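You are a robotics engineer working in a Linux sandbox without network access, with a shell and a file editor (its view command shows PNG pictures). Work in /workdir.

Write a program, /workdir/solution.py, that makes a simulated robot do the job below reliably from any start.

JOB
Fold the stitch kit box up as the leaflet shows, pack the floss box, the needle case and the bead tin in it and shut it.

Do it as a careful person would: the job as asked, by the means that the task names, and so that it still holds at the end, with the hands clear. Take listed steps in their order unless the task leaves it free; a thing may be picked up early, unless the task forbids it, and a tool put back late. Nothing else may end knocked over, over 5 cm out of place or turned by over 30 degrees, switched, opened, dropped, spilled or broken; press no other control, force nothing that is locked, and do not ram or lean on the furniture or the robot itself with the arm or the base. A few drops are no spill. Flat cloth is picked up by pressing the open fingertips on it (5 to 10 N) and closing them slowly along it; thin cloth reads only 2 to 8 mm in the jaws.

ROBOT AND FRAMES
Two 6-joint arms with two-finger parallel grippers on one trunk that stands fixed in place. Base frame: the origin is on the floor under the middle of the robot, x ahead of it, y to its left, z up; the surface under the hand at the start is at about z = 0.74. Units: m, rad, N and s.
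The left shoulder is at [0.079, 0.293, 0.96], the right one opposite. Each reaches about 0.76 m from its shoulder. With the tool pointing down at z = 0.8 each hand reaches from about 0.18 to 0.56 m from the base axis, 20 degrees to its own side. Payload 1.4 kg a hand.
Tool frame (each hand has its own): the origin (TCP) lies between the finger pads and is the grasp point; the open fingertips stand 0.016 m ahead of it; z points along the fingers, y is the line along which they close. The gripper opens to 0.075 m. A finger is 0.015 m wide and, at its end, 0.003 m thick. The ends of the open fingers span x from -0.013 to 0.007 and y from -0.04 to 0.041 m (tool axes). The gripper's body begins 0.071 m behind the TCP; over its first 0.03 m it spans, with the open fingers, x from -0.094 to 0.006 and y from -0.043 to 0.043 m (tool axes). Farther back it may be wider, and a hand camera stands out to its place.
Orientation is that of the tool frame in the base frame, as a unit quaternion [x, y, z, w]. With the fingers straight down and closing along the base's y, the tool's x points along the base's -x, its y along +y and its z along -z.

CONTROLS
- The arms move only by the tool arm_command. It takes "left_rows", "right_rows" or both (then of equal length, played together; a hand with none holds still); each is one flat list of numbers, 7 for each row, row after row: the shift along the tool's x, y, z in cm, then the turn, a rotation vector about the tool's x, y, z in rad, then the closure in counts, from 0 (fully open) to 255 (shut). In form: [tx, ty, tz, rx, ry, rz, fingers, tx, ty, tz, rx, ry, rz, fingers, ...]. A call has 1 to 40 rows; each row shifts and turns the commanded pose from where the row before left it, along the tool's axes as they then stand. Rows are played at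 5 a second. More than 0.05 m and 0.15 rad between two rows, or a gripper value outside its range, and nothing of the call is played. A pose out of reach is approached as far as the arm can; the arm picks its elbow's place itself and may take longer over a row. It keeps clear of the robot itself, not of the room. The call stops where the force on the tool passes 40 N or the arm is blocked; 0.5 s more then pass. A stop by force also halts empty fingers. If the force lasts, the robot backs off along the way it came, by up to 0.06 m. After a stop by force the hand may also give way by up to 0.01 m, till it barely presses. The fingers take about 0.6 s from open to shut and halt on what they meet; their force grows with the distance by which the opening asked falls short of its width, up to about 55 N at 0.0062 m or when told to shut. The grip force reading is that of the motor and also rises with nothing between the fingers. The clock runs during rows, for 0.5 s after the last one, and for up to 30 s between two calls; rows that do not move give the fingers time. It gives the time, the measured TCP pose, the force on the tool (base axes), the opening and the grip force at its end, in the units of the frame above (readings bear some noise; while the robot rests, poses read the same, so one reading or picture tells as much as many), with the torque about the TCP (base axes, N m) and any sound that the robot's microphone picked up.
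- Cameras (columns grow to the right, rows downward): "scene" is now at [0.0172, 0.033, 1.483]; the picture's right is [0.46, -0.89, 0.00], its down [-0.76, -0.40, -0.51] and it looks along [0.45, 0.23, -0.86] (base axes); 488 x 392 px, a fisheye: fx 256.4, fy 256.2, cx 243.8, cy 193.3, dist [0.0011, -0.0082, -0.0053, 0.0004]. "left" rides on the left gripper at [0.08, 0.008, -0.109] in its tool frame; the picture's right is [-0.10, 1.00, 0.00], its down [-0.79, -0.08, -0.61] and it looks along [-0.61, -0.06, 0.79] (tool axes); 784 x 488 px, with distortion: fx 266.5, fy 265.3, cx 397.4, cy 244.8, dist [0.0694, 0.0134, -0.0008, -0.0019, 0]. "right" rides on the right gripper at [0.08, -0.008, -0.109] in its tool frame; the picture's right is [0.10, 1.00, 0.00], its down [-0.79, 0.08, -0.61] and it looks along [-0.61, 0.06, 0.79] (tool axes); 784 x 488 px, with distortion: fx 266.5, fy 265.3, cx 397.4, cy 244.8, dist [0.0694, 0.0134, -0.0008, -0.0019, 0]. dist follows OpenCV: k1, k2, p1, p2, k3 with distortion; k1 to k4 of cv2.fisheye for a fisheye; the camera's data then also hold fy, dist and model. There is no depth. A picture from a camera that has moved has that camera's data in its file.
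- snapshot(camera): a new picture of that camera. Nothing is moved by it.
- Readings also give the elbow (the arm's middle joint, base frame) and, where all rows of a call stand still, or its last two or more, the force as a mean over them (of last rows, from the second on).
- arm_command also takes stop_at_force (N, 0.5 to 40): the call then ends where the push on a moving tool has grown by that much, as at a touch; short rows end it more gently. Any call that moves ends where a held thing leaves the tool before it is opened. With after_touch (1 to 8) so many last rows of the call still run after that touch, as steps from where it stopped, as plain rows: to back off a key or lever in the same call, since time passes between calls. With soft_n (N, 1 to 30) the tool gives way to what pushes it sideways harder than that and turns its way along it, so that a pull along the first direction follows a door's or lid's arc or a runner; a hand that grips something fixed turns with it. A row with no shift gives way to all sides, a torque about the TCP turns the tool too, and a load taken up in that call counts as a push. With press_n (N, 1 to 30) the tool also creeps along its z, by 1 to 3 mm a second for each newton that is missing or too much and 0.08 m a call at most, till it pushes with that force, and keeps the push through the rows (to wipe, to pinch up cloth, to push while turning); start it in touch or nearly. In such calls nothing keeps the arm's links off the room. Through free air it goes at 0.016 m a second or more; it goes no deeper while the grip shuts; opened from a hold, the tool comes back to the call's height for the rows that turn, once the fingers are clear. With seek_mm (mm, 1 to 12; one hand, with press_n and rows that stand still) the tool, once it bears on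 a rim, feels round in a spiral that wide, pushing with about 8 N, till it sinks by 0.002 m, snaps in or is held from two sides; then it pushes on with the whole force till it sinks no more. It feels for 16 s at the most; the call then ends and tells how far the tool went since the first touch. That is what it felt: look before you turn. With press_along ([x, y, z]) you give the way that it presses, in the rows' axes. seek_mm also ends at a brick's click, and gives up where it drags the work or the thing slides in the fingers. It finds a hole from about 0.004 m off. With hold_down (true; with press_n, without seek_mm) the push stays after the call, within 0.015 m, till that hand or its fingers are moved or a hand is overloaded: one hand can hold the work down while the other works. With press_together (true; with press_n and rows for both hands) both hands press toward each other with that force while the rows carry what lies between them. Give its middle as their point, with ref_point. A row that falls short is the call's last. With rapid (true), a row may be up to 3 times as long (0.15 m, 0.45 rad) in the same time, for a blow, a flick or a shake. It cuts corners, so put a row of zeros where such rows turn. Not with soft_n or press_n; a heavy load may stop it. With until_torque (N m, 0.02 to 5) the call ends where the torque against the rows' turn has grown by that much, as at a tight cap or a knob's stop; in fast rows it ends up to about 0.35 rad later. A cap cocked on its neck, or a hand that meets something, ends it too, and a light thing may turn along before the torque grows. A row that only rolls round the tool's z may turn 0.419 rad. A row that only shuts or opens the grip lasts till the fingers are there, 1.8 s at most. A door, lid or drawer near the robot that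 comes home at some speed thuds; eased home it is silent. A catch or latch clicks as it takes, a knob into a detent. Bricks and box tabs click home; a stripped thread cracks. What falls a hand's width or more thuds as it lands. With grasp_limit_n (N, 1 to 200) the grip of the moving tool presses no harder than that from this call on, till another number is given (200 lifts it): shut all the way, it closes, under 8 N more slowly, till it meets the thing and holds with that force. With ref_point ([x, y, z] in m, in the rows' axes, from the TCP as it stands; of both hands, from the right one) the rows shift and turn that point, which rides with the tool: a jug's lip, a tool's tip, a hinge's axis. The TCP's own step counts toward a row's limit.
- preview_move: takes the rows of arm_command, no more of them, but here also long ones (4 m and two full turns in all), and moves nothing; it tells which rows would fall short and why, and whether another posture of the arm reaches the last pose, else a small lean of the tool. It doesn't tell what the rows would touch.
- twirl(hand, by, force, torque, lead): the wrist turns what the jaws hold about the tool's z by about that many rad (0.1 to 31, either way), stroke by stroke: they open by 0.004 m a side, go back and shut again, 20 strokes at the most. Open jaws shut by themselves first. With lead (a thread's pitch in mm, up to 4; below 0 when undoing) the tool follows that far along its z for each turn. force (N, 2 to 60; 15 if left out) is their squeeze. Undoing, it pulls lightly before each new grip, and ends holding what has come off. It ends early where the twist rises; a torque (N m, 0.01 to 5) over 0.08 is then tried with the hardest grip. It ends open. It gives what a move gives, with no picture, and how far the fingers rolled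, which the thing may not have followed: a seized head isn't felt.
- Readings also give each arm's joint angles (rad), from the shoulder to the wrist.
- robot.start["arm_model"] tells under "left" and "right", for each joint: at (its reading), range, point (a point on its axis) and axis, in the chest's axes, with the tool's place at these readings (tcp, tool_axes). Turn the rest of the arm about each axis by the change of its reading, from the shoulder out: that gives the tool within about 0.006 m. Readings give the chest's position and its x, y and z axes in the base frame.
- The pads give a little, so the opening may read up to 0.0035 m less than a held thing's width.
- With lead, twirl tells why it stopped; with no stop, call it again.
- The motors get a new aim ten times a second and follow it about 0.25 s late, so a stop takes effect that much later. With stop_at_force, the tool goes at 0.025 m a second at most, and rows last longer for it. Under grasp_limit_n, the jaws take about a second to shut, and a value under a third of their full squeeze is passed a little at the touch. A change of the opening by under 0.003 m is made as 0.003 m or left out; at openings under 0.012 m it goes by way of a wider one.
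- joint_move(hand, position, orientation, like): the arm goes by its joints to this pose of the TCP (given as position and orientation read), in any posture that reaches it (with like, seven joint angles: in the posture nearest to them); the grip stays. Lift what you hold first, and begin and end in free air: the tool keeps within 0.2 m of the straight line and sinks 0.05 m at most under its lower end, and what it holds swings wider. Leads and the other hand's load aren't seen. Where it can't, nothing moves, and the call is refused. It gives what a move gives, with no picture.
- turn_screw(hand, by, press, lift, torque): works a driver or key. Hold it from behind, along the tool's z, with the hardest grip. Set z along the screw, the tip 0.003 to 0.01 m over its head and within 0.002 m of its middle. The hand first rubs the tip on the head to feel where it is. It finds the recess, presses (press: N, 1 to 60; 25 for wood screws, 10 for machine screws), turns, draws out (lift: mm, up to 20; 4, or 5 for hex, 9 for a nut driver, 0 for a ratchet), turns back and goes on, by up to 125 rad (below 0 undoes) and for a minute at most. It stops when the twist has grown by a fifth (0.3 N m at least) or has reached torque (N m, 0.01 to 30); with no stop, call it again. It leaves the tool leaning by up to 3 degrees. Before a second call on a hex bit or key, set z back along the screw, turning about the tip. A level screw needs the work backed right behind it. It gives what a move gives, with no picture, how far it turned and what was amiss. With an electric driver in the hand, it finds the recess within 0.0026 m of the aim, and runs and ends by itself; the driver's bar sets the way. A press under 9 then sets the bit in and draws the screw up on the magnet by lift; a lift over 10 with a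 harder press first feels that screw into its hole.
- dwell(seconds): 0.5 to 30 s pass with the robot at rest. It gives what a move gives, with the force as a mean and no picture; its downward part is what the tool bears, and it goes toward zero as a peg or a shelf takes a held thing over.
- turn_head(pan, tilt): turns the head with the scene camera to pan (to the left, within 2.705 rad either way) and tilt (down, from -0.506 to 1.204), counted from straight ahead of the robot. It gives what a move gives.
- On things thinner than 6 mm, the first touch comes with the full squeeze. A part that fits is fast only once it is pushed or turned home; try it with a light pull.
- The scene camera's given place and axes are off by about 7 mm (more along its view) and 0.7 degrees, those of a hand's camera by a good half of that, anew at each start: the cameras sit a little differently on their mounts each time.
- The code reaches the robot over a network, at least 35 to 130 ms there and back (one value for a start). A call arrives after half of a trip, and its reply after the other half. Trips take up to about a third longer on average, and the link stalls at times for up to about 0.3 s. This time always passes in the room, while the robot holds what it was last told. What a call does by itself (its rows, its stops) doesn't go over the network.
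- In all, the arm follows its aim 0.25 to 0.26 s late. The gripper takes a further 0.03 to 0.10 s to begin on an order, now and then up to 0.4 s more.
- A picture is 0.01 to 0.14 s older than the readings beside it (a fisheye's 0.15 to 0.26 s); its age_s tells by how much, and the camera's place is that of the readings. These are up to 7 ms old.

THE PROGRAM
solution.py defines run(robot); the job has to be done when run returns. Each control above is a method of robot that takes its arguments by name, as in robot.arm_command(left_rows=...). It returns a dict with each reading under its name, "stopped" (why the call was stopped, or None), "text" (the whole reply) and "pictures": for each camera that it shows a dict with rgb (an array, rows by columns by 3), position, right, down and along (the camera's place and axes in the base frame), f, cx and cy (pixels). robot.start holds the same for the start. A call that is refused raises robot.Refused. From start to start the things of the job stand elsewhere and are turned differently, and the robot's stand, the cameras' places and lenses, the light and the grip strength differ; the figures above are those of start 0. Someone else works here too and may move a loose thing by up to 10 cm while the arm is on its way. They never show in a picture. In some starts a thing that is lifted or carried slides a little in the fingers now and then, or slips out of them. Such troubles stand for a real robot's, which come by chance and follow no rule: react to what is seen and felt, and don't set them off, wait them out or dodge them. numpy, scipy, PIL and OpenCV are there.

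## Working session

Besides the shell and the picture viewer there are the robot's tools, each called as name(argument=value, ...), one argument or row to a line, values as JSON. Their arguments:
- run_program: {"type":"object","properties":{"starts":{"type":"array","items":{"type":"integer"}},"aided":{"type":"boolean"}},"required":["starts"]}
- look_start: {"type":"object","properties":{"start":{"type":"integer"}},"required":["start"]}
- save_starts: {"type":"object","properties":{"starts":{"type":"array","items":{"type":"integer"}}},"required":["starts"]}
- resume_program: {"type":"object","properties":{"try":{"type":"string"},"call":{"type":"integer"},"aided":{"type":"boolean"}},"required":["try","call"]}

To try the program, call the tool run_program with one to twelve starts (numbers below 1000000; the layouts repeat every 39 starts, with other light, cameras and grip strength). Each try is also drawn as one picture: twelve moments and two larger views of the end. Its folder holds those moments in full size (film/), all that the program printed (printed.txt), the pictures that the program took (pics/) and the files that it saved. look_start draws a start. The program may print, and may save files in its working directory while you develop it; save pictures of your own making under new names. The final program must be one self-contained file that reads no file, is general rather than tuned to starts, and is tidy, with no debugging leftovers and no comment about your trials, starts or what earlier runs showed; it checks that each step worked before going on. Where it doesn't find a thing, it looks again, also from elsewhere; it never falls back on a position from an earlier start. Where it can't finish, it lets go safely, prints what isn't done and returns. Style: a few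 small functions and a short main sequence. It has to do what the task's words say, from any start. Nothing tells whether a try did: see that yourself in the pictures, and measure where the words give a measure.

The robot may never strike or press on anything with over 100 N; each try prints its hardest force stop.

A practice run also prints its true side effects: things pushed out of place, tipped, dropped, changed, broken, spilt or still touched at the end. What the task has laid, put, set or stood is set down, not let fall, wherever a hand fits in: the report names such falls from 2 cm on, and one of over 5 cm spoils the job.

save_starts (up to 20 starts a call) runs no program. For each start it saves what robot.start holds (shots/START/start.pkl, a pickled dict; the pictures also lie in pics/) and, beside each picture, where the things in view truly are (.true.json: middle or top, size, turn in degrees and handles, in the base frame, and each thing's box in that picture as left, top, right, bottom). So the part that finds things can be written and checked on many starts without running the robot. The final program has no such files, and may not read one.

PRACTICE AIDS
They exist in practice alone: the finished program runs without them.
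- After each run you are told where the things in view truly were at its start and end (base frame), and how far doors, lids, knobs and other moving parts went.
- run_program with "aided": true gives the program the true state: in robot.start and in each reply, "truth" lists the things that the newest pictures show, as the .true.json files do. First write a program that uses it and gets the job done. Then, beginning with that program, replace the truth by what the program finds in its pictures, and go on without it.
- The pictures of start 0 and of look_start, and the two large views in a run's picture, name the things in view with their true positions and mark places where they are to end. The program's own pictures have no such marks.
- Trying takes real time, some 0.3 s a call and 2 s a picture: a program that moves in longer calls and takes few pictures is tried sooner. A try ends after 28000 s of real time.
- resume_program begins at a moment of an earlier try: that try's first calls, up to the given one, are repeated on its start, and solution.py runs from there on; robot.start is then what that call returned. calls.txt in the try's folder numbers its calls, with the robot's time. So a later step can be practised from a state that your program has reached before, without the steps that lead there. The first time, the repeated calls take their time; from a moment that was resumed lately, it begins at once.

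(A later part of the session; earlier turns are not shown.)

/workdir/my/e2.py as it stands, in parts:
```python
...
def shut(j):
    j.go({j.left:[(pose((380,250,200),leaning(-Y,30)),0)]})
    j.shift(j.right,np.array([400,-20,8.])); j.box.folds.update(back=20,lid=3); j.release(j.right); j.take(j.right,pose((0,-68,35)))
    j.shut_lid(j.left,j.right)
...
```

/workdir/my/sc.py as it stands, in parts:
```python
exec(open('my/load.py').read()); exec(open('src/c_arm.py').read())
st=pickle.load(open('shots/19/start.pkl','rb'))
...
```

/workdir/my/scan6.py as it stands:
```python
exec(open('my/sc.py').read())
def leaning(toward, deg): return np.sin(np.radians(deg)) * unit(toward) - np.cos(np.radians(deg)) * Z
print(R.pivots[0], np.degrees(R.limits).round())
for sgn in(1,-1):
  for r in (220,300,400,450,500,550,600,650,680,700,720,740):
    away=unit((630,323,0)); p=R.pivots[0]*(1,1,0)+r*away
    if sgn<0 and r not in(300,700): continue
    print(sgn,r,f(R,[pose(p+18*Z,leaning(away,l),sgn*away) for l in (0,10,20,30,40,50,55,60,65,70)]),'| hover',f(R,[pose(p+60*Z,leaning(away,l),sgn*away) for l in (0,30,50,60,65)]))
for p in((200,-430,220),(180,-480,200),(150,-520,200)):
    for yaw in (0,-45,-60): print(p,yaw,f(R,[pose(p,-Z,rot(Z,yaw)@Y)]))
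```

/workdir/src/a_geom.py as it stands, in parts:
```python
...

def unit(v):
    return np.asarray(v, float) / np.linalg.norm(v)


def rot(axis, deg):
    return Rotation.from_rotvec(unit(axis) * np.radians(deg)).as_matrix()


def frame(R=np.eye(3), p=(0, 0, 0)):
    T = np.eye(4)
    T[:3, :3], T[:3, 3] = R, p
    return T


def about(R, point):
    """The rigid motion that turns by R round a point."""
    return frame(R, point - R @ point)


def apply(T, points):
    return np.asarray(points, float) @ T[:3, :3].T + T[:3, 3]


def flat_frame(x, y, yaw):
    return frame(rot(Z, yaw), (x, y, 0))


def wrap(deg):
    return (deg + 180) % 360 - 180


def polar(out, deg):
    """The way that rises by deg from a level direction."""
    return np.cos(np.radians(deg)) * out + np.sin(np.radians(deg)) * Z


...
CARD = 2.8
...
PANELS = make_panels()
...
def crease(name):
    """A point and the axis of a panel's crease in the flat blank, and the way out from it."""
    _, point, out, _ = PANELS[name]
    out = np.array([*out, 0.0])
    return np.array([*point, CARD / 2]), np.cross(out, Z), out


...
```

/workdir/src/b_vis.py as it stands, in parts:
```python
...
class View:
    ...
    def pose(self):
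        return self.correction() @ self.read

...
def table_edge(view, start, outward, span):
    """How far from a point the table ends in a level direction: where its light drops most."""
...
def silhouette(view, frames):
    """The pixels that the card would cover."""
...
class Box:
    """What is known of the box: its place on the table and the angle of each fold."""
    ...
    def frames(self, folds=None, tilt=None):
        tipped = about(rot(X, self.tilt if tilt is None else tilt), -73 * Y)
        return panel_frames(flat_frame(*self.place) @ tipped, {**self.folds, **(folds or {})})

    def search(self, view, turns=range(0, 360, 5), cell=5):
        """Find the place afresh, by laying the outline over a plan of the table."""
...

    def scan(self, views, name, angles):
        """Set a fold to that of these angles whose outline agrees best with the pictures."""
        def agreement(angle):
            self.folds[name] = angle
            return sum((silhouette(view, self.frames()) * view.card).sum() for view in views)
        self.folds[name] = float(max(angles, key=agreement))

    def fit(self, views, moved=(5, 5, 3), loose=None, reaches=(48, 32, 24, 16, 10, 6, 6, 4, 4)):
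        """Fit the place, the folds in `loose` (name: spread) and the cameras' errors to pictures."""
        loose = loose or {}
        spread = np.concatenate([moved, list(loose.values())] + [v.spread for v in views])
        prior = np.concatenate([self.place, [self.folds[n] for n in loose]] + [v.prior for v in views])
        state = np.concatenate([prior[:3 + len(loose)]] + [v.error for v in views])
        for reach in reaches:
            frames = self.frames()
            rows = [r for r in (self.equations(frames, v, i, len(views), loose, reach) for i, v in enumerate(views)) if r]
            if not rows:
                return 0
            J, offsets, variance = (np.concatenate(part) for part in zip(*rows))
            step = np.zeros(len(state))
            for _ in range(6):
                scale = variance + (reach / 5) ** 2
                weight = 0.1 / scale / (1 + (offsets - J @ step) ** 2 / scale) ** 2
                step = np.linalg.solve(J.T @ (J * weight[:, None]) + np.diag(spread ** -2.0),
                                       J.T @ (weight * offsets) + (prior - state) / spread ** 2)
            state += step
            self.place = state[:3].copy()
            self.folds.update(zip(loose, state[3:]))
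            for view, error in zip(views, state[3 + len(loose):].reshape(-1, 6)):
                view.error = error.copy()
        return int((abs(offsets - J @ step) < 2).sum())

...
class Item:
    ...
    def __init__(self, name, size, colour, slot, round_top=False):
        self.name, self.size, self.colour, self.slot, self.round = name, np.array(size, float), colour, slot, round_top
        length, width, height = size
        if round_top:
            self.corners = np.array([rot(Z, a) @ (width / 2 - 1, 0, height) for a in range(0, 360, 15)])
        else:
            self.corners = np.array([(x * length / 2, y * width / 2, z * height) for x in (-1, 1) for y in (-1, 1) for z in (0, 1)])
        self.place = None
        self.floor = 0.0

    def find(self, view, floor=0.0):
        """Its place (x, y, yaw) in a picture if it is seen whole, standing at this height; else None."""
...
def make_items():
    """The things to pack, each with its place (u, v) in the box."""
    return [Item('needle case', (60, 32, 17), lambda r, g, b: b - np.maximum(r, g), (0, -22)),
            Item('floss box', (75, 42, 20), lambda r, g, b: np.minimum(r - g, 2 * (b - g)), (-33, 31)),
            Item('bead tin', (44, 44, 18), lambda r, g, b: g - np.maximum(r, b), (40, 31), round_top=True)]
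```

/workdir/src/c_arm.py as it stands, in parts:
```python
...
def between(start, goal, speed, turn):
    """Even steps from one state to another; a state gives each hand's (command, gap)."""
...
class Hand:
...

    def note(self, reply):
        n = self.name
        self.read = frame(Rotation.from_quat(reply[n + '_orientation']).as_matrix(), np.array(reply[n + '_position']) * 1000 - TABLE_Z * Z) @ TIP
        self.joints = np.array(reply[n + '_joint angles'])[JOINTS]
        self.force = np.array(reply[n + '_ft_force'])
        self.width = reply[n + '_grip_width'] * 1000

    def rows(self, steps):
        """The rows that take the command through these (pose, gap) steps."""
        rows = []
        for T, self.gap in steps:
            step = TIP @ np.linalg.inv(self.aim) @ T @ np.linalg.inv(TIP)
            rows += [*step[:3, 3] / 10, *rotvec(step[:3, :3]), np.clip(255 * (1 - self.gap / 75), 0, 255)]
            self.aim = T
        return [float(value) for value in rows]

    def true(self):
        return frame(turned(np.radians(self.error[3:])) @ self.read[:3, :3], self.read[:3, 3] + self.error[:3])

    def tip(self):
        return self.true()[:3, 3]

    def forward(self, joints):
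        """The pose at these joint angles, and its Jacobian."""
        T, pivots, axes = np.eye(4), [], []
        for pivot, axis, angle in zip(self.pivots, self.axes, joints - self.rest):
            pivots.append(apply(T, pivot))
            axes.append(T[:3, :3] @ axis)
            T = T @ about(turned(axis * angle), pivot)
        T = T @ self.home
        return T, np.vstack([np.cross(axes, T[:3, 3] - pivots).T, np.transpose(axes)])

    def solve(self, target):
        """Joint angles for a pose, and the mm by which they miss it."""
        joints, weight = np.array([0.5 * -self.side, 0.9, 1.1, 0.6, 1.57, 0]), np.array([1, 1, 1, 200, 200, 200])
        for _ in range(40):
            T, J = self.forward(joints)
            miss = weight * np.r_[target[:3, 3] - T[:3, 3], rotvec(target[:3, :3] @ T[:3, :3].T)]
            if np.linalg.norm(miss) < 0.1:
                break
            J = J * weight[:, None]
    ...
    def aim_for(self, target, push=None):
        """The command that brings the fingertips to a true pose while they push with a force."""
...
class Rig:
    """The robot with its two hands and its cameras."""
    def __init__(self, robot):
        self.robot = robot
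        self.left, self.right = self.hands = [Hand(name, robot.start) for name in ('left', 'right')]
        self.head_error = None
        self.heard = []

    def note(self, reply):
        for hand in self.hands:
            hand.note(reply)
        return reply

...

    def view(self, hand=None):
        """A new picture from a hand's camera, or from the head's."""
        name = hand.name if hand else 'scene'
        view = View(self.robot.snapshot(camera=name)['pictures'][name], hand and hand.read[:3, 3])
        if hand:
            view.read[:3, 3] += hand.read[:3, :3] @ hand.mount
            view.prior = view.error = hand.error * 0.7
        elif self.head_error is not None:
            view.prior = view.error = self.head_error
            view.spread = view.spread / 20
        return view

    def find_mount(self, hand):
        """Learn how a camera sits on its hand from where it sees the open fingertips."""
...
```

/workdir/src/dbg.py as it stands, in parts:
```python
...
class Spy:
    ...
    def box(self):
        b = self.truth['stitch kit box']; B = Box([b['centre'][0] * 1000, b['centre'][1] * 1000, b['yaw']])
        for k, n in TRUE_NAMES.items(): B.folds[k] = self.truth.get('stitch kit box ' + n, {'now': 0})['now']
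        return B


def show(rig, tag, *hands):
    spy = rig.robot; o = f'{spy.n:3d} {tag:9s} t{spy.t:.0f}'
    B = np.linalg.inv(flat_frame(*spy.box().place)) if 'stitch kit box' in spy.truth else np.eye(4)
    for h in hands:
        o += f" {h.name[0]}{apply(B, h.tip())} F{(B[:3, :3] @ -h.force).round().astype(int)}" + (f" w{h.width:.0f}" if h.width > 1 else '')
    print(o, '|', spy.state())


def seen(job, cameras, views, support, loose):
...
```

```bash
cd /workdir; cat runs/035*/log.txt | cut -c1-230 | sed -E 's/ +/ /g' | tail -42; cat runs/043*/log.txt | cut -c1-200 | sed -E 's/ +/ /g; s/ LS.*//' | tail -28
```

```text
##### to_g call 66 t113 None box[389. 59. 1.] 1 t0 LS92 LFE-34? LBE-34 RS91 RFE-40 RBE-40
===== ears
 68 look n66 place[389.3 55.9 0.7] l[-0.3 -3.3 2.9 -1.6 -2.9 0.1] | box[389. 59. 1.] 1 t0 LS92 LFE-34? LBE-34 RS91 RFE-40 RBE-40
 69 gripped t120 l[86.3 44.7 25. ] F[ 3 -1 -1] w2 | box[389. 60. 2.] 0 t0 LS92 LFE-34? LBE-34 RS90 RFE-40 RBE-40
 71 look n56 place[388.2 56.1 0.8] r[ 1.3 -2.2 -1.3 1.4 0.2 -2.9] | box[389. 60. 2.] 0 t0 LS92 LFE-34? LBE-34 RS90 RFE-40 RBE-40
 72 ear60 t126 r[ 56.7 -94.1 27.8] F[-7 -3 3] | box[387. 61. 2.] 0 t0 LS92 LFE-34 LBE-34? RS90 RFE62 RBE-40
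 73 ear t127 r[ 63.8 -47.8 35.1] F[3 3 0] | box[388. 62. 2.] 0 t0 LS92 LFE-34 LBE-34? RS90 RFE146 RBE-40
 75 off t133 r[ 58.3 -99.8 74.3] F[5 2 1] | box[388. 61. 2.] 0 t0 LS92 LFE-34 LBE-34? RS90 RFE84 RBE-40
 78 look n82 place[388.5 56.9 0.1] l[-0.6 -3. 6.7 -2. -3.3 0.4] | box[388. 62. 2.] 0 t0 LS92 LFE-34 LBE-34 RS90 RFE84 RBE-40?
 79 gripped t140 l[-85.5 43. 23.3] F[1 1 0] w2 | box[385. 60. 2.] -1 t0 LS90 LFE-34 LBE-34 RS90 RFE84 RBE-40?
 81 look n167 place[387.3 56.7 0.4] r[ 2.1 -1.4 -3.9 0.6 -1.3 -2.7] | box[385. 60. 2.] -1 t0 LS90 LFE-34 LBE-34 RS90 RFE84 RBE-40?
 82 ear60 t145 r[-60. -88.7 35.8] F[ 6 3 -2] | box[388. 62. 2.] 0 t0 LS90 LFE74 LBE-34 RS90 RFE84 RBE-40?
 83 ear t147 r[-61.1 -49.9 32. ] F[0 2 0] | box[388. 62. 2.] 0 t0 LS90 LFE146 LBE-34 RS90 RFE84 RBE-40?
 85 off t152 r[ -59.2 -101.4 75.7] F[1 0 1] | box[388. 62. 2.] 0 t0 LS90 LFE83 LBE-34 RS90 RFE84 RBE-40?
 89 look n393 place[387.6 58.2 -0.4] h[-0.2 1.2 -6.2 0.1 -0. 0.1] r[ 0.1 0.1 -1.1 0.1 -0.9 -3.8] | box[388. 62. 2.] -1 t0 LS90 LFE83 LBE-34 RS90 RFE84 RBE-40?
##### ears call 89 t155 None box[388. 62. 2.] -1 t0 LS90 LFE83 LBE-34 RS90 RFE84 RBE-40?
===== lift_front
 93 look n95 place[387.3 58.7 0.1] r[ 0.3 -0.5 1.5 0.6 -3.1 -3.4] | box[388. 62. 1.] -1 t0 LS90 LFE83 LBE-34 RS90 RFE84 RBE-40
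 94 in t166 r[ 3.5 -159.7 5. ] F[ 4 12 -4] w21 l[-2.3 14.6 6.1] F[ 2 -7 -22] | box[388. 62. 1.] -1 t0 LS90 LFE83 LBE-34 RS90 RFE84 RBE-40
 95 up t171 r[ 4.1 -122.1 57. ] F[0 4 0] w20 l[-2.3 14.4 6.1] F[ 3 -7 -22] | box[388. 62. 1.] -1 t0 FW8 WT58 IW14 LS90 LFE83 LBE-34 RS90 RFE84 RBE-40
 96 back 44 False t173 r[ 3.5 -184.9 43.2] F[ 6 1 -2] w20 | box[388. 62. 1.] -1 t0 WT28 LS90 LFE83 LBE-34 RS90 RFE84 RBE-40
##### lift_front call 96 t173 None box[388. 62. 1.] -1 t0 WT28 LS90 LFE83 LBE-34 RS90 RFE84 RBE-40
===== raise_front
 98 look n115 place[387.4 60.5 0.7] WT0 r[ 0.1 -2.1 1.7 -0.4 -0.5 -2.8] | box[388. 62. 1.] -1 t0 WT28 LS90 LFE83 LBE-34 RS90 RFE84 RBE-40
 99 f70 t179 r[ 2.2 -74.5 54.5] F[ 0 3 -3] | box[388. 62. 1.] -1 t0 FW86 WT34 IW2 LS87 LFE89 LBE-34 RS88 RFE89 RBE-40
100 back t181 r[ 6.4 -172.2 22.3] F[ 2 -1 -1] | box[388. 62. 1.] -1 t0 FW40 WT28 IW2 LS87 LFE83 LBE-34 RS88 RFE84 RBE-40
##### raise_front call 100 t181 None box[388. 62. 1.] -1 t0 FW40 WT28 IW2 LS87 LFE83 LBE-34 RS88 RFE84 RBE-40
===== front
101 start t183 r[ 5.2 -128.4 40. ] F[-1 2 0] w58 | box[388. 62. 1.] -1 t0 FW48 WT31 IW2 LS87 LFE84 LBE-34 RS87 RFE84 RBE-40
102 up t185 r[ 1. -76.9 46.1] F[-3 1 2] w58 | box[388. 62. 1.] -1 t0 FW88 WT34 IW2 LS86 LFE89 LBE-34 RS86 RFE89 RBE-40
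103 at t186 r[ 0.1 -69.4 41.8] F[ 1 5 -1] w55 | box[388. 62. 1.] -1 t0 FW91 WT53 IW7 LS86 LFE93 LBE-34 RS87 RFE92 RBE-40
104 l35 t188 r[ 0.2 -59.8 40.6] F[ 1 3 -2] w49 | box[388. 62. 1.] -1 t0 FW91 WT73 IW10 LS87 LFE95 LBE-34 RS88 RFE94 RBE-40
105 l20 t189 r[ 0.5 -56.8 34.1] F[-4 1 -4] w42 | box[388. 62. 1.] -1 t0 FW91 WT93 IW12 LS90 LFE94 LBE-34 RS90 RFE93 RBE-40
106 l5 t190 r[ 0.7 -61.3 29.8] F[ 4 5 -8] w32 | box[388. 62. 1.] -1 t0 FW91 WT98 IW32 LS90 LFE92 LBE-34 RS90 RFE91 RBE-40
 >>107 stopped in row 2 (right hand): the held thing left the tool; the commanded pose is now the measured one
107 l0 t192 r[ -0.6 -68.2 29.7] F[0 0 0] w19 | box[388. 62. 2.] 0 t0 FW90 WT97 IW60 LS90 LFE90 LBE-34 RS90 RFE90 RBE-40
109 shut t195 r[ -0.2 -68.1 28.8] F[-1 0 -7] w19 | box[388. 62. 1.] 0 t0 FW90 WT98 IW60 LS90 LFE90 LBE-34 RS90 RFE90 RBE-40
110 down t197 r[ -0.8 -68.6 26.9] F[ 2 2 -20] w19 | box[388. 62. 1.] 0 t0 FW90 WT98 IW60 LS90 LFE90 LBE-34 RS90 RFE90 RBE-40
111 hard t200 r[ -0.2 -68.7 27.9] F[ 2 2 -8] w17 | box[388. 62. 1.] 0 t0 FW89 WT95 IW64 LS90 LFE90 LBE-34 RS90 RFE90 RBE-40
113 rel t202 r[ 1. -68.6 83.1] F[1 2 1] w40 | box[387. 62. 1.] -1 t0 FW51 WT56 IW35 LS90 LFE88 LBE-34 RS90 RFE88 RBE-40
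117 look n360 place[387.1 60.3 -0.5] h[-0.2 1.2 -6.2 0.1 -0. 0.1] l[-0.7 -2.9 3.5 -1.9 -2.2 -0.7] r[-0.4 -0.3 -1. 0.3 -0.6 -4.2] | box[387. 62. 1.] -1 t0 FW51 WT56 IW35 LS90 LFE88 LBE-34 RS90 RFE88 RBE-40
##### front call 117 t204 None box[387. 62. 1.] -1 t0 FW51 WT56 IW35 LS90 LFE88 LBE-34 RS90 RFE88 RBE-40
===== roll
101 start t183 r[ 5.3 -129.1 39.6] F[-2 1 1] w58 | box[388. 62. 1.] -1 t0 FW47.9 WT30.1 IW2.3
102 up t185 r[ 0. -77.7 45.6] F[ 5 4 -3] w58 | box[388. 62. 1.] -1 t0 FW88.1 WT34.1 IW2.4
103 at t186 r[ -0.3 -69.5 41.4] F[-3 5 1] w55 | box[388. 62. 1.] -1 t0 FW90.7 WT54.0 IW7.0
104 l35 t188 r[ -0.1 -61.3 41. ] F[ 0 4 -3] w49 | box[388. 62. 1.] -1 t0 FW90.7 WT71.8 IW10.7
105 l20 t189 r[ 0.7 -57.3 33.5] F[ 7 6 -6] w42 | box[388. 62. 1.] -1 t0 FW90.7 WT93.7 IW12.3
106 l5 t190 r[ 0.9 -59.5 24.4] F[ 5 5 -7] w36 | box[388. 62. 1.] -1 t0 FW90.6 WT98.3 IW34.6
 >>107 stopped in row 3 (right hand): the held thing left the tool; the commanded pose is now the measured one
108 l0 t194 r[ 0.5 -61.3 5.8] F[ -3 0 -10] w33 | box[387. 59. 1.] 0 t0 FW88.4 WT96.8 IW52.7
109 gap24 t197 r[ 1. -63.8 7.4] F[-2 2 -1] w26 | box[387. 59. 2.] 0 t0 FW88.7 WT96.3 IW62.8
 >>110 stopped in row 5 (right hand): the held thing left the tool; the commanded pose is now the measured one
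110 gap14 t198 r[ 0.1 -69.8 7.7] F[-3 -1 0] w13 | box[388. 60. 2.] 0 t0 FW89.5 WT70.2 IW104.6
111 gap14 t200 r[ 0.1 -70. 8.3] F[2 1 0] w15 | box[388. 61. 1.] 0 t0 FW89.5 WT70.2 IW105.8
##### roll call 111 t200 None box[388. 61. 1.] 0 t0 FW89.5 WT70.2 IW105.8
===== hook
112 9 4 0 t205 r[ 0.9 -83.5 9.7] F[ 1 -2 0] w28 l[-2.7 20.9 5.4] F[ 1 1 -26] | box[388. 61. 1.] 0 t0 FW89.6 WT70.0 IW106.0
113 24 4 0 t206 r[ 0.9 -83.4 15.3] F[-6 -9 4] w28 l[-2.7 20.8 5.5] F[ 3 0 -26] | box[388. 61. 1.] 0 t0 FW89.6 WT70.0 IW106.0
114 24 10 0 t209 r[ 0.6 -87.9 14.5] F[ 3 -6 4] w28 l[-4.8 22.5 4.4] F[ -1 3 -26] | box[388. 61. 1.] 0 t0 FW89.8 WT69.8 IW107.9
115 24 16 0 t211 r[ 0.8 -91.8 14.8] F[ 3 -12 3] w29 l[-4.7 24. 4. ] F[ 2 8 -25] | box[388. 60. 1.] 0 t0 FW89.9 WT70.8 IW109.3
116 20 16 8 t213 r[ 0.6 -91.9 13.4] F[ 0 -15 -6] w29 l[-4.6 23.8 4. ] F[ 1 6 -26] | box[388. 60. 1.] 0 t0 FW89.7 WT76.0 IW104.3
 >>117 heard: click, click
117 16 16 14 t214 r[ -0.8 -93.2 6.9] F[ 2 -16 -13] w29 l[-4.6 23.7 4. ] F[ 1 6 -26] | box[388. 60. 1.] 0 t0 FW89.6 WT80.5 IW99.9
118 12 13 16 t216 r[ -1.2 -91.7 6.8] F[ -1 -11 -16] w29 l[-4.4 23.3 4.2] F[ 1 6 -26] | box[388. 60. 1.] 0 t0 FW89.6 WT80.5 IW99.9
119 10 9 14 t218 r[ 0. -88.8 7.7] F[ 2 -6 -16] w28 l[-4. 22.3 4.8] F[ 2 4 -26] | box[388. 60. 1.] 0 t0 FW89.6 WT80.5 IW99.9
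120 10 4 6 t221 r[ 0.2 -86.5 8.6] F[ 4 2 -7] w28 l[-2.7 21.2 5.5] F[ 1 0 -26] | box[388. 60. 1.] 0 t0 FW89.6 WT80.5 IW99.9
121 rel t223 r[ -0.8 -69.4 63.8] F[1 1 0] w34 | box[388. 60. 1.] 0 t0 FW89.5 WT80.5 IW98.6
##### hook call 121 t223 None box[388. 60. 1.] 0 t0 FW89.5 WT80.5 IW98.6
```

```bash
cd /workdir; for r in 040 044 045; do echo == $r; cat runs/$r*/log.txt | cut -c1-200 | sed -E 's/ +/ /g; s/ LS.*//' | grep -A7 -i "seat\|touch" | tail -9; done; cat runs/047*/log.txt runs/048*/log.txt| cut -c1-220 | sed -E 's/ +/ /g' | grep -v "tw\|above" | head -60; cat runs/052*/log.txt | cut -c1-200 | sed -E 's/ +/ /g'
```

```text
== 040
===== seat3
161 look n104 place[389. 58.8 0.1] r[-1.8 -3.5 -2.4 0.2 -1.6 -3.5] | box[389. 61. 1.] -1 t0 FW89.6 WT76.6 IW102.3
162 touch t283 r[ 3.7 -69.5 52.6] F[-4 -3 0] w30 | box[389. 61. 1.] -1 t0 FW89.6 WT76.6 IW102.3
 >>163 heard: click, click
163 press8 t285 r[ 2.7 -69.1 50.7] F[ 0 -1 -10] w30 | box[389. 61. 1.] -1 t0 FW89.5 WT80.8 IW98.2
164 press16 t286 r[ 2. -68.7 49.2] F[ -1 0 -18] w30 | box[389. 61. 1.] -1 t0 FW89.8 WT85.7 IW93.4
165 press24 t288 r[ 1.2 -70.2 47.7] F[ 0 1 -26] w30 | box[389. 61. 2.] -1 t0 FW89.8 WT85.9 IW93.2
166 off t290 r[ 1.9 -71.1 84.7] F[2 3 2] w30 | box[389. 61. 2.] -1 t0 FW89.4 WT86.3 IW92.8
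##### seat3 call 166 t290 None box[389. 61. 2.] -1 t0 FW89.4 WT86.3 IW92.8
== 044
== 045
===== back
168 look n170 place[388.9 56.5 0.6] r[-1.2 -0.2 -3.9 0.2 -2.3 -2.8] | box[389. 61. 2.] -1 t0 FW89.4 WT86.3 IW92.8 LS91 LFE90? LBE85 RS89 RFE90? RBE90
169 gripped t298 r[-18.8 -72.1 15.6] F[1 1 0] w9 | box[389. 59. 2.] -1 t0 FW89.5 WT86.3 IW94.3 LS91 LFE90? LBE85 RS89 RFE90? RBE90
170 shifted t301 r[-18.7 -64.4 10.7] F[ 4 0 -6] w9 | box[428. -39. 45.] 21 t38 FW89.5 WT86.3 IW94.3 BW-1 LS91 LFE90? LBE85 RS89 RFE90? RBE90
173 look n609 place[418.2 -23.3 21.8] BW-2 h[-0.2 1.2 -6.2 0.1 -0. 0.1] l[ 0. -7.5 0.4 -2.9 -3.8 -2.7] | box[428. -39. 45.] 21 t38 FW89.5 WT86.3 IW94.3 BW-1 LS91 LFE90? LBE85 RS89 RFE90? RBE90
174 grip t309 l[ -5.5 185.3 193.1] F[0 0 0] w2 r[-18.5 -64.3 11.1] F[ 4 -1 -4] w9 | box[428. -39. 45.] 21 t38 FW89.5 WT86.3 IW94.3 BW-1? LS91 LFE90? LBE85 RS89 RFE90? RBE90
176 level t312 l[ -5.6 202.5 107. ] F[ 0 -1 -2] w2 r[-19.7 -69.8 13.9] F[ 2 1 -4] w9 | box[422. -25. 3.] 21 t2 FW90.4 WT86.5 IW94.1 BW-1? LID15 FL1 LS91 LFE90? LBE86 RS89 RFE90? RBE90
178 up t315 l[ -3.7 77.2 177.4] F[ 7 -8 0] w2 r[-19. -69.4 14. ] F[-1 1 -3] w9 | box[423. -26. 1.] 20 t0 BW75 LID17
181 off t328 l[ -7.7 230.2 192.4] F[-2 2 1] w50 r[-19.8 -68.6 13.7] F[ 0 1 -3] w9 | box[423. -27. 1.] 21 t0 BW36 LID5
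##### back call 181 t328 None box[423. -27. 1.] 21 t0 BW36 LID5
===== wing1
182 shifted t329 r[-19.3 -72.7 13.9] F[13 -1 -4] w9 | box[442. -19. 7.] 29 t4 BW36 LID5
185 look n428 place[439.7 -20.3 29.8] BW39 LID-0 h[-0.2 1.2 -6.2 0.1 -0. 0.1] l[ 0.3 -3.8 -0.2 -0.4 -3. -0.9] | box[442. -19. 7.] 29 t4 BW36? LID5?
186 grip t336 l[107.7 174.4 110.9] F[-1 0 0] w2 r[-18.8 -72.7 14.1] F[ 3 0 -3] w9 | box[442. -19. 6.] 29 t4 BW36? LID5
195 dwelt t354 l[ 60.1 170.8 113.2] F[-3 0 1] w2 | box[439. -21. 7.] 31 t4 BW36? LID3 FL-17 RLW157
197 off t359 l[ 82.1 206. 181.7] F[2 0 4] w25 r[-18.8 -72.5 14.1] F[ 2 0 -3] w9 | box[440. -20. 7.] 30 t4 BW36? LID3 FL-6 RLW90
##### wing1 call 197 t359 None box[440. -20. 7.] 30 t4 BW36? LID3 FL-6 RLW90
===== wing2
200 look n406 place[438.6 -22. 30. ] BW37 LID0 h[-0.2 1.2 -6.1 0.1 -0. 0.1] l[ -6. -12.2 4.9 -3.9 0.2 -2. ] | box[440. -20. 7.] 30 t4 BW36? LID3? FL-6 RLW90?
 >>201 left hand out of reach, approached as far as the arm can: row 4 (row 4: the arm would meet the robot's body; short by 0.009 m and 0.0 rad)
201 grip t364 l[-113.9 200.7 135. ] F[ 0 -1 -1] w60 r[-18.8 -72.5 14.1] F[ 2 0 -3] w9 | box[440. -20. 7.] 30 t4 BW36? LID3 FL-6 RLW90?
 >>202 left hand out of reach, approached as far as the arm can: row 1 (row 1: the arm would meet the robot's body; short by 0.008 m and 0.052 rad)
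210 dwelt t382 l[-56. 166.7 116. ] F[ 0 0 -1] | box[441. -20. 6.] 30 t4 BW36? LID3 FL-6 RLW90
212 off t387 l[-84.6 211.4 176. ] F[0 1 3] w25 r[-19. -71.3 14.1] F[ 1 0 -3] w9 | box[441. -21. 6.] 30 t4 BW36? LID3 FL-6 RLW90?
##### wing2 call 212 t387 None box[441. -21. 6.] 30 t4 BW36? LID3 FL-6 RLW90?
===== flap
214 shifted t392 r[-20.4 -70.8 14.4] F[-6 -3 -6] w9 | box[393. 44. 2.] -1 t0 BW34 LID3? FL-6 RLW90?
217 look n486 place[392.2 42.4 -0.3] BW37 LID1 h[-0.2 1.2 -6.2 0.1 -0. 0.1] l[-4.4 1.1 -1.3 1.9 -3.8 1. ] | box[393. 44. 1.] -1 t0 BW34 LID3 FL-6 RLW90?
218 grip t399 l[-35. 223.5 117.6] F[-1 0 1] w2 r[-20.7 -70.7 14.5] F[-5 -2 -5] w9 | box[393. 44. 1.] -1 t0 BW34? LID4 FL-1 RLW90
227 dwelt t415 l[-31.6 240.5 64.2] F[ 0 -3 -2] w2 | box[393. 45. 1.] -2 t0 BW12 LID5 FL123 RLW90
229 off t418 l[-36.7 180.6 177.3] F[ 3 -1 2] w40 r[-20. -70.4 14.2] F[-5 -2 -5] w9 | box[393. 44. 1.] -2 t0 BW12? LID5 FL73 RLW90
##### flap call 229 t418 None box[393. 44. 1.] -2 t0 BW12? LID5 FL73 RLW90
===== wing2
199 shifted t362 r[-18.8 -71.6 13.5] F[10 -1 -4] w9 | box[451. -25. 25.] 28 t19 BW36 LID3 FL-6 RLW90
202 look n354 place[446. -22.2 28.5] BW36 LID0 h[-0.2 1.3 -6.1 0.1 -0. 0.1] l[ -5.1 -13.9 3.4 -4. 0.7 -0.6] | box[451. -25. 25.] 28 t19 BW36? LID3? FL-6 RLW90?
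203 grip t371 l[-114.1 142.9 169.5] F[ 0 -1 0] w2 r[-18.3 -71.8 13.7] F[ 4 0 -4] w9 | box[451. -25. 25.] 28 t19 BW36? LID3 FL-6 RLW90?
212 dwelt t389 l[-57.9 135.4 177. ] F[-1 2 -1] w2 | box[448. -25. 25.] 30 t19 BW36? LID4 FL-8 LLW155 RLW90?
214 off t394 l[-80.5 159.1 246.9] F[1 0 3] w25 r[-18.3 -71.8 13.7] F[ 2 0 -4] w9 | box[449. -25. 24.] 29 t19 BW36? LID6 FL-6 LLW92 RLW90?
##### wing2 call 214 t394 None box[449. -25. 24.] 29 t19 BW36? LID6 FL-6 LLW92 RLW90?
===== flap
216 shifted t400 r[-19.9 -71.1 14.5] F[ 2 4 -4] w9 | box[390. 44. 1.] -1 t0 BW32 LID6? FL-6 LLW92? RLW90?
219 look n510 place[389.7 42.3 -0.2] BW36 LID1 h[-0.2 1.2 -6.2 0.1 -0. 0.1] l[-5.1 -0.7 -0.9 2.1 -3.8 1.2] | box[390. 44. 1.] -1 t0 BW32 LID5 FL-6 LLW92 RLW90?
220 grip t407 l[-32.6 225.5 118.1] F[-1 -1 0] w2 r[-20.1 -71. 14.6] F[-1 0 -4] w9 | box[390. 44. 1.] -1 t0 BW32? LID5 LLW92 RLW90
229 dwelt t422 l[-31.1 238.3 62.8] F[ 2 -3 -1] w2 | box[390. 44. 1.] -2 t0 BW11 LID5 FL124 LLW92 RLW90
231 off t426 l[-35.6 181.1 175.1] F[ 1 -2 2] w40 r[-19.2 -70.7 14.4] F[-1 1 -4] w9 | box[390. 44. 1.] -2 t0 BW11? LID5 FL73 LLW92 RLW90
##### flap call 231 t426 None box[390. 44. 1.] -2 t0 BW11? LID5 FL73 LLW92 RLW90
===== shut
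233 shifted t430 r[-18.7 -73.2 13.5] F[-4 -5 -5] w9 | box[400. -9. 2.] 7 t0 BW24 LID5 FL73 LLW92? RLW90
237 look n622 place[400.6 -12.6 7.1] BW22 h[-0.2 1.2 -6.2 0.1 -0. 0.1] r[-2.2 -1.4 0.7 -1.5 -0.7 -3.3] | box[400. -9. 1.] 7 t0 BW23? LID5 FL73 LLW92 RLW90
238 horn t436 r[ -2.4 -65.7 20.9] F[-4 0 -3] w21 | box[399. -8. 9.] 7 t6 BW23? LID3 FL72 LLW92 RLW90
 >>239 stopped in row 2 (right hand): the held thing left the tool; the commanded pose is now the measured one
241 55 t442 l[ 2.1 137.6 100.1] F[-3 0 1] r[ -1.6 -67.9 20.1] F[1 0 0] w21 | box[398. -7. 17.] 7 t12 BW31 LID6 FL72 LLW92 RLW90
243 90 t444 l[ 3. 93.4 58.9] F[ 3 -3 -2] w70 r[ -2.5 -65.2 18.8] F[ 1 1 -1] w21 | box[400. -12. 25.] 7 t20 BW59 LID5 FL72? LLW92 RLW90
245 -25 57 t445 l[ 3.3 80.5 61.9] F[ 2 -3 -2] w70 r[ -2.4 -64.5 18.6] F[1 1 0] w21 | box[400. -13. 27.] 7 t21 BW73 LID5 FL72? LLW92 RLW90
247 -12 57 t447 l[ 3.5 67.2 61.1] F[-1 -3 -3] w70 r[ -2.4 -64.8 18.5] F[ 1 2 -1] w21 | box[400. -13. 28.] 7 t22 BW88 LID5 FL72? LLW92 RLW90
249 -1.5 55 t448 l[ 4.4 57.7 71.2] F[-4 -5 -1] w70 r[ -1.3 -61.2 15.5] F[ 4 3 -1] w21 | box[400. -22. 34.] 6 t28 BW90 LID5 FL72? LLW92 RLW90
251 -1.5 48 t450 l[ 4.1 55.8 77.3] F[ 2 -6 -5] w70 r[ -2.3 -59.7 14.4] F[ 2 4 -1] w22 | box[402. -27. 38.] 6 t31 BW90 LID5 FL72? LLW92 RLW90
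253 -1.5 42 t451 l[ 3.1 59.4 79.2] F[ 5 -11 -9] w70 r[ -2.4 -57.8 13.2] F[ 1 5 -1] w22 | box[404. -34. 38.] 6 t31 BW91 LID5 FL72? LLW92 RLW90
255 -1.5 36 t453 l[ 1.9 66.2 76.1] F[ 2 -11 -9] w70 r[ -2.1 -58.3 9.7] F[ 1 6 -1] w19 | box[408. -43. 35.] 5 t28 BW91 LID5 FL72? LBE106 LLW92 RBE106 RLW90
257 -1.5 32 t454 l[-0.5 81.3 61.5] F[ 7 -15 -9] w69 r[ -2.2 -60.7 8.4] F[-1 8 -1] w19 | box[410. -47. 23.] 4 t17 BW91 LID5 FL72? LBE112 LLW92 RBE112 RLW90
===== shut
233 shifted t430 r[-19.1 -72.8 13.4] F[-4 -3 -6] w9 | box[401. -10. 2.] 7 t0 BW24 LID5 FL73 LLW92? RLW90
236 look n185 place[400. -17.3 8.4] r[-0.9 -2.8 -2.3 -0. -2.3 -2.2] | box[401. -10. 1.] 7 t0 BW23? LID5 FL73 LLW92? RLW90
237 gripped t437 r[ -0.3 -73.7 33.3] F[-1 0 0] w9 | box[401. -12. 2.] 7 t0 IW95.4 BW23 LID5? FL73 LLW92? RLW90
240 look n420 place[401.2 -14.5 7. ] BW22 h[-0.2 1.2 -6.2 0.1 -0. 0.1] r[-0.7 -1.3 -2.2 0.1 -1.9 -4. ] | box[401. -12. 2.] 7 t0 IW95.4 BW23? LID5 FL73 LLW92 RLW90?
242 55 t443 l[ 2.4 151. 107.9] F[-1 -1 0] r[ 0.1 -72.6 33.4] F[-1 -1 1] w9 | box[401. -12. 2.] 7 t0 IW95.4 BW48 LID9 FL73 LLW92 RLW90
244 lid24 t446 l[ -0.8 40. 125. ] F[ 3 -3 0] r[ -0.1 -71.7 33. ] F[-3 0 -5] w9 | box[401. -12. 2.] 7 t1 IW95.4 BW90 LID20 FL73 LLW92 RLW90
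246 horn t449 l[ 0.8 36.7 124.9] F[ 2 -3 -2] r[ 0.6 -69.4 39.5] F[-2 0 1] w23 | box[399. -9. 11.] 7 t8 WT84.2 BW90 LID15 FL73 LLW92 RLW90
248 40 42 t451 l[ -0.7 18. 113.2] F[ 3 -3 -1] r[ -0.2 -68.9 39.2] F[4 2 0] w23 | box[402. -9. 12.] 5 t8 WT84.2 BW90 LID35 FL73 LLW92 RLW90
250 56 42 t453 l[ -1.2 7.4 100.3] F[ 3 -6 -2] r[ 1. -68.4 39.3] F[1 3 0] w23 | box[404. -13. 11.] 4 t8 WT84.2 BW91 LID50 FL68 LLW92 RLW90
252 56 17 t456 l[-0.7 13.8 99.6] F[ 3 -5 -2] r[ -0.4 -67.5 31.6] F[3 4 2] w17 | box[404. -20. 7.] 6 t4 WT84.2 BW90 LID47 FL106 LLW92 RLW90
254 66 17 t458 l[-0.4 7.5 80.4] F[ 3 -5 -4] r[ -1.6 -64.8 31.7] F[ 2 3 -1] w19 | box[403. -22. 1.] 7 t0 WT84.2 BW90 LID62 FL110 LLW92 RLW90
256 76 17 t459 l[ 0. 5.5 74.7] F[ 6 -8 -8] r[ -1.6 -68.1 31. ] F[-2 4 1] w19 | box[403. -22. 1.] 7 t0 WT84.2 BW90 LID67 FL106 LLW92 RLW90
258 78 17 t461 l[-0.3 5.4 57. ] F[ 6 -6 -6] r[ -2.9 -69.6 30.6] F[0 3 1] w19 | box[404. -21. 1.] 7 t0 WT84.2 BW87 LID85 FL101 LLW92 RLW90
##### shut call 259 t461 None box[404. -21. 1.] 7 t0 WT84.2 BW87 LID85 FL101 LLW92 RLW90
===== press
261 out t464 l[ 0.3 4.4 56.3] F[-1 -1 -4] r[ -0.1 -86.9 74. ] F[-1 0 1] w19 | box[403. -21. 1.] 6 t0 WT84.2 BW87 LID86 FL92 LLW92 RLW90
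263 press8 t466 l[ 0.2 4. 42.8] F[ 1 -1 -6] | box[403. -19. 1.] 6 t0 WT84.2 BW88 LID95 FL85 LLW92 RLW90
265 press14 t468 l[ 0.1 4.6 41.5] F[ 3 -2 -13] | box[403. -19. 1.] 6 t0 WT84.2 BW88 LID95 FL85 LLW92 RLW90
267 press20 t470 l[ 0.1 5.2 40.7] F[ 2 -2 -19] | box[403. -19. 1.] 6 t0 WT84.2 BW88 LID94 FL86 LLW92 RLW90
269 off t474 l[ 1.1 -0.8 107.2] F[0 0 1] | box[402. -20. 1.] 6 t0 WT84.2 BW88 LID94 FL85 LLW92 RLW90
271 later t480 r[ 0.9 -88.2 74.3] F[-2 0 0] w19 | box[402. -20. 1.] 6 t0 WT84.2 BW88 LID94 FL85 LLW92 RLW90
##### press call 271 t480 None box[402. -20. 1.] 6 t0 WT84.2 BW88 LID94 FL85 LLW92 RLW90
```

```bash
cd /workdir; mkdir -p old; cp src/*.py my/e2.py old/; python3 - <<'E'
s=open('src/a_geom.py').read()
s=s.replace('''def unit(v):''','''class Setback(Exception):
    """A step has not come off."""


def check(ok, complaint):
    if not ok:
        raise Setback(complaint)


def unit(v):''')
s=s.replace('''def polar(out, deg):''','''def leaning(toward, deg):
    """The way that leans by deg from straight down toward a level direction."""
    return np.sin(np.radians(deg)) * unit(toward) - np.cos(np.radians(deg)) * Z


def raised(T, height):
    return frame(p=height * Z) @ T


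def apart(a, b):
    """The level distance between two places."""
    return np.linalg.norm(np.subtract(a[:2], b[:2]))


def polar(out, deg):''')
open('src/a_geom.py','w').write(s)

s=open('src/b_vis.py').read()
old=s[s.index("    def scan(self"):s.index("    def fit(self")]
s=s.replace(old,'''    def agreement(self, views, folds=None):
        """How well the card's shape, with these folds, agrees with pictures."""
        return sum((silhouette(view, self.frames(folds)) * view.card).sum() for view in views)

    def scan(self, views, name, angles):
        """Set a fold to that of these angles which agrees best with the pictures."""
        expected = self.folds[name]
        self.folds[name] = float(max(angles, key=lambda angle: self.agreement(views, {name: angle}) - 3 * abs(angle - expected)))

    def missing(self, view):
        """The share of the card's shape in which a picture shows bare table."""
        shape = silhouette(view, self.frames()) > 0
        bare = (view.card < -0.5) & (np.ptp(view.rgb, axis=2) < 0.12)
        return (bare & shape).sum() / (((bare | (view.card > 0.5)) & shape).sum() + 1)

''')
s=s.replace("""        self.place = None
        self.floor = 0.0
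""","""        self.radius = width / 2 if round_top else np.hypot(length, width) / 2
        self.place = None
""")
open('src/b_vis.py','w').write(s)

s=open('src/c_arm.py').read()
old=s[s.index("    def note(self, reply):\n        for hand in self.hands"):s.index("    def view(self, hand=None)")]
s=s.replace(old,'''    def note(self, reply):
        for hand in self.hands:
            hand.note(reply)
        self.clicks += ''.join(re.findall(r'heard:.*', reply['text'])).count('click')
        return reply

    def dwell(self, seconds):
        self.note(self.robot.dwell(seconds=seconds))

    def play(self, paths, speed=30, turn=7, wait=0, laden=False, **options):
        """Move hands together through lists of (command, gap of the fingers), by at most
        `speed` mm and `turn` degrees a row, and then keep still for `wait` rows."""
        state = {hand: (hand.aim, hand.gap) for hand in self.hands}
        plan = []
        for i in range(max(map(len, paths.values()))):
            goal = {**state, **{hand: path[min(i, len(path) - 1)] for hand, path in paths.items()}}
            plan += between(state, goal, speed, turn)
            state = goal
        plan += [state] * wait
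        moving, breaks = list(paths), 0
        while plan:
            rows = {hand.name + '_rows': hand.rows([row[hand] for row in plan[:40]]) for hand in moving}
            reply = self.note(self.robot.arm_command(**rows, **options))
            short = [hand for hand in moving if f'{hand.name} hand out of reach' in reply['text']]
            if not reply['stopped'] and not short:
                plan = plan[40:]
                continue
            row = re.search(r'row (\\d+)', reply['text'])
            last = int(row[1]) - 1 if row else len(plan[:40]) - 1
            for hand in self.hands:
                hand.aim, hand.gap = plan[last][hand]
                if reply['stopped'] or hand in short:
                    hand.aim = hand.read
            # Card that springs from between the fingers stops a call too, which does no harm.
            check(not reply['stopped'] or 'left the tool' in reply['stopped'] and not laden, reply['stopped'])
            check(breaks < 7, 'a hand cannot get there')
            rest = plan[last + bool(short):]
            plan = rest and between({hand: (hand.aim, hand.gap) for hand in self.hands}, rest[0], 15, turn) + rest[1:]
            moving, breaks = self.hands, breaks + 1

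''')
s=s.replace("        self.heard = []\n","        self.clicks = 0\n")
s=s.replace('''    def forward(self, joints):''','''    def away(self, point):
        """The level way from the shoulder to a point."""
        return np.array([*np.subtract(point[:2], self.pivots[0, :2]), 0])

    def forward(self, joints):''')
open('src/c_arm.py','w').write(s)
E
cat > src/d_job.py <<'E'


# ---------------------------------------------------------------- looking and moving about
class Bench:
    """The table with the box and the items on it, as the robot sees and moves them."""

    def __init__(self, robot):
        self.rig = Rig(robot)
        self.left, self.right = self.rig.hands
        self.box = Box((400, 100, 0))
        self.items = make_items()
        self.near_edge = self.right_edge = None
        self.grip = None  # the right hand's pose in box axes, while it holds the front wall

    def go(self, paths, **options):
        """Move hands through lists of (true pose, gap[, force pushed with])."""
        self.rig.play({hand: [(hand.aim_for(step[0], *step[2:]), step[1]) for step in path] for hand, path in paths.items()}, **options)

    def at(self, u, v, z=0.0):
        return apply(flat_frame(*self.box.place), (u, v, z))

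    def hinge(self, name):
        """The middle of a panel's crease as it lies, and the way out from it."""
        point, _, out = crease(name)
        T = self.box.frames()[PANELS[name][0]]
        return apply(T, point), T[:3, :3] @ out

    def park(self, *hands):
        self.go({hand: [(pose((330, 260 * hand.side, 150), leaning(-Y * hand.side, 10)), 75)] for hand in hands}, speed=45)

    def stand_aside(self, *hands):
        """Take hands out of the head camera's view of the table."""
        self.go({hand: [(pose((200, 470 * hand.side, 200), -Z, rot(Z, 30 * hand.side) @ Y), 75)] for hand in hands}, speed=45, turn=8)

    def withdraw(self):
        """Set down what is held, let go of it and take both hands clear."""
        for hand in self.rig.hands:
            if hand is self.right and self.grip is not None:
                self.shift(self.box.place)
            elif hand.gap == 0 and hand.width > 25:
                self.go({hand: [(raised(hand.true(), 8 - hand.tip()[2]), 0)]}, speed=10, stop_at_force=None)
            T, gap = hand.true(), min(75, hand.width + 25) if hand.width > 1 else 0
            back = T @ frame(p=-60 * Z)
            self.go({hand: [(T, gap)] * 3 + [(back, gap), (raised(back, max(0, 150 - back[2, 3])), gap)]}, speed=20)
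        self.grip = None
        self.park(*self.rig.hands)

    def look(self, *cameras, moved=(8, 8, 4), loose=None, unknown=None):
        """Fit the box to new pictures from hands, or from the head (None). `loose` gives the
        spread of folds that may be a little off, `unknown` the angles that others may have."""
        views = [self.rig.view(hand) for hand in cameras]
        before, loose = self.box.place, dict(loose or {})
        for name, angles in (unknown or {}).items():
            self.box.scan(views, name, angles)
            self.box.fit(views, moved, loose)
            self.box.scan(views, name, angles)
            loose[name] = 6
        support = self.box.fit(views, moved, loose)
        seen(self, cameras, views, support, loose)
        check(all(self.box.missing(view) < 0.15 for hand, view in zip(cameras, views) if hand), 'the box is not seen where it was')
        for hand, view in zip(cameras, views):
            if hand:
                hand.error = view.error
        check(apart(before, self.box.place) < 30, 'the box has moved')
        return views

    def find_box(self, spread=40):
        """Seek the box all over the table, turned by up to `spread` from how it was."""
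        view = self.rig.view()
        share = self.box.search(view, self.box.place[2] + np.arange(-spread, spread, 5))
        support = self.box.fit([view], reaches=(16, 10, 6, 4, 4))
        seen(self, [None], [view], support, None, f'share {share:.2f}')
        check(share > 0.35, 'the box is not seen')
        return view

    def survey(self):
        """Find the table's edges and the blank, and learn how the cameras sit."""
        self.stand_aside(*self.rig.hands)
        self.rig.note(self.rig.robot.turn_head(pan=0.0, tilt=1.1))
        view = self.find_box(180)
        self.near_edge = 450 - table_edge(view, np.array([450, -100, 0]), -X, 280)
        self.right_edge = -330 - table_edge(view, np.array([480, -330, 0]), -Y, 130)
        self.park(*self.rig.hands)
        for hand in self.rig.hands:
            for _ in range(4):
                if self.rig.find_mount(hand):
                    break
                self.go({hand: [(frame(p=(35, -15 * hand.side, 0)) @ hand.true(), 75)]})
        self.rig.head_error = self.look(None, *self.rig.hands, moved=(15, 15, 4))[0].error
        note('edges', self.near_edge, self.right_edge, 'mounts', self.left.mount, self.right.mount)

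    # ---- moving the box
    def touch_pose(self, hand, point):
        """Fingertips on a point, leaning away from the other hand, and outward as far as the reach asks."""
        lean = np.clip((np.linalg.norm(hand.away(point)) - 400) / 4.5, 0, 50)
        roll = np.interp(point[0], (250, 310), (-35 * hand.side, 0))
        return pose(point, leaning(hand.away(point), lean) - 0.35 * hand.side * Y, rot(Z, -roll) @ Y)

    def drag(self, goal, spots):
        """Slide the blank to a place with fingertips pressed on it. spots: hand -> (u, v)"""
        start = self.box.place
        way = np.array([*(goal[:2] - start[:2]), wrap(goal[2] - start[2])])
        places = [start + share * way for share in np.linspace(0, 1, 2 + int(abs(way[2]) / 15))]
        tracks = {hand: [self.touch_pose(hand, apply(flat_frame(*place), (*spot, CARD))) for place in places] for hand, spot in spots.items()}
        self.go({hand: [(raised(track[0], 60), 0)] for hand, track in tracks.items()}, speed=40)
        self.look(next(iter(spots)))
        self.go({hand: [(track[0], 0), (track[0], 0, -5 * Z)] + [(B, 0, -5 * Z + 3.5 * (B - A)[:3, 3] / (apart(A[:, 3], B[:, 3]) + 1)) for A, B in zip(track, track[1:])]
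                 for hand, track in tracks.items()}, speed=15)
        show(self, 'dragged', *spots)
        self.go({hand: [(track[-1], 0), (raised(track[-1], 60), 0)] for hand, track in tracks.items()})
        self.box.place = places[-1]
        self.find_box()

    def turn_blank(self, goal):
        """Turn the flat blank by two opposite ears, in strokes that keep the hands side by side."""
        for _ in range(8):
            place, left = self.box.place, wrap(goal[2] - self.box.place[2])
            if abs(left) < 8 and apart(goal, place) < 20:
                return
            middle = np.array([goal[0], goal[1] + 110 * (left < -40)])  # keeps the lid's sweep off the items
            if abs(place[1] - middle[1]) > 150 or place[1] > 220 or place[1] < middle[1] - 50 and left < -40:
                hand = self.left if place[1] > -50 else self.right
                self.park(self.right if hand is self.left else self.left)
                self.drag(np.array([*middle, place[2]]), {hand: (0, 45)})
                continue
            strokes = []
            for spot in ((110, 95), (-110, 95), (110, -95), (-110, -95)):
                bearing = wrap(np.degrees(np.arctan2(spot[1], spot[0])) + place[2] - 90)
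                if abs(bearing) < 60:
                    turn = np.clip(bearing + left, -55, 55) - bearing
                    strokes.append((abs(left - turn) + 0.1 * abs(bearing + turn / 2), turn, spot))
            _, turn, spot = min(strokes)
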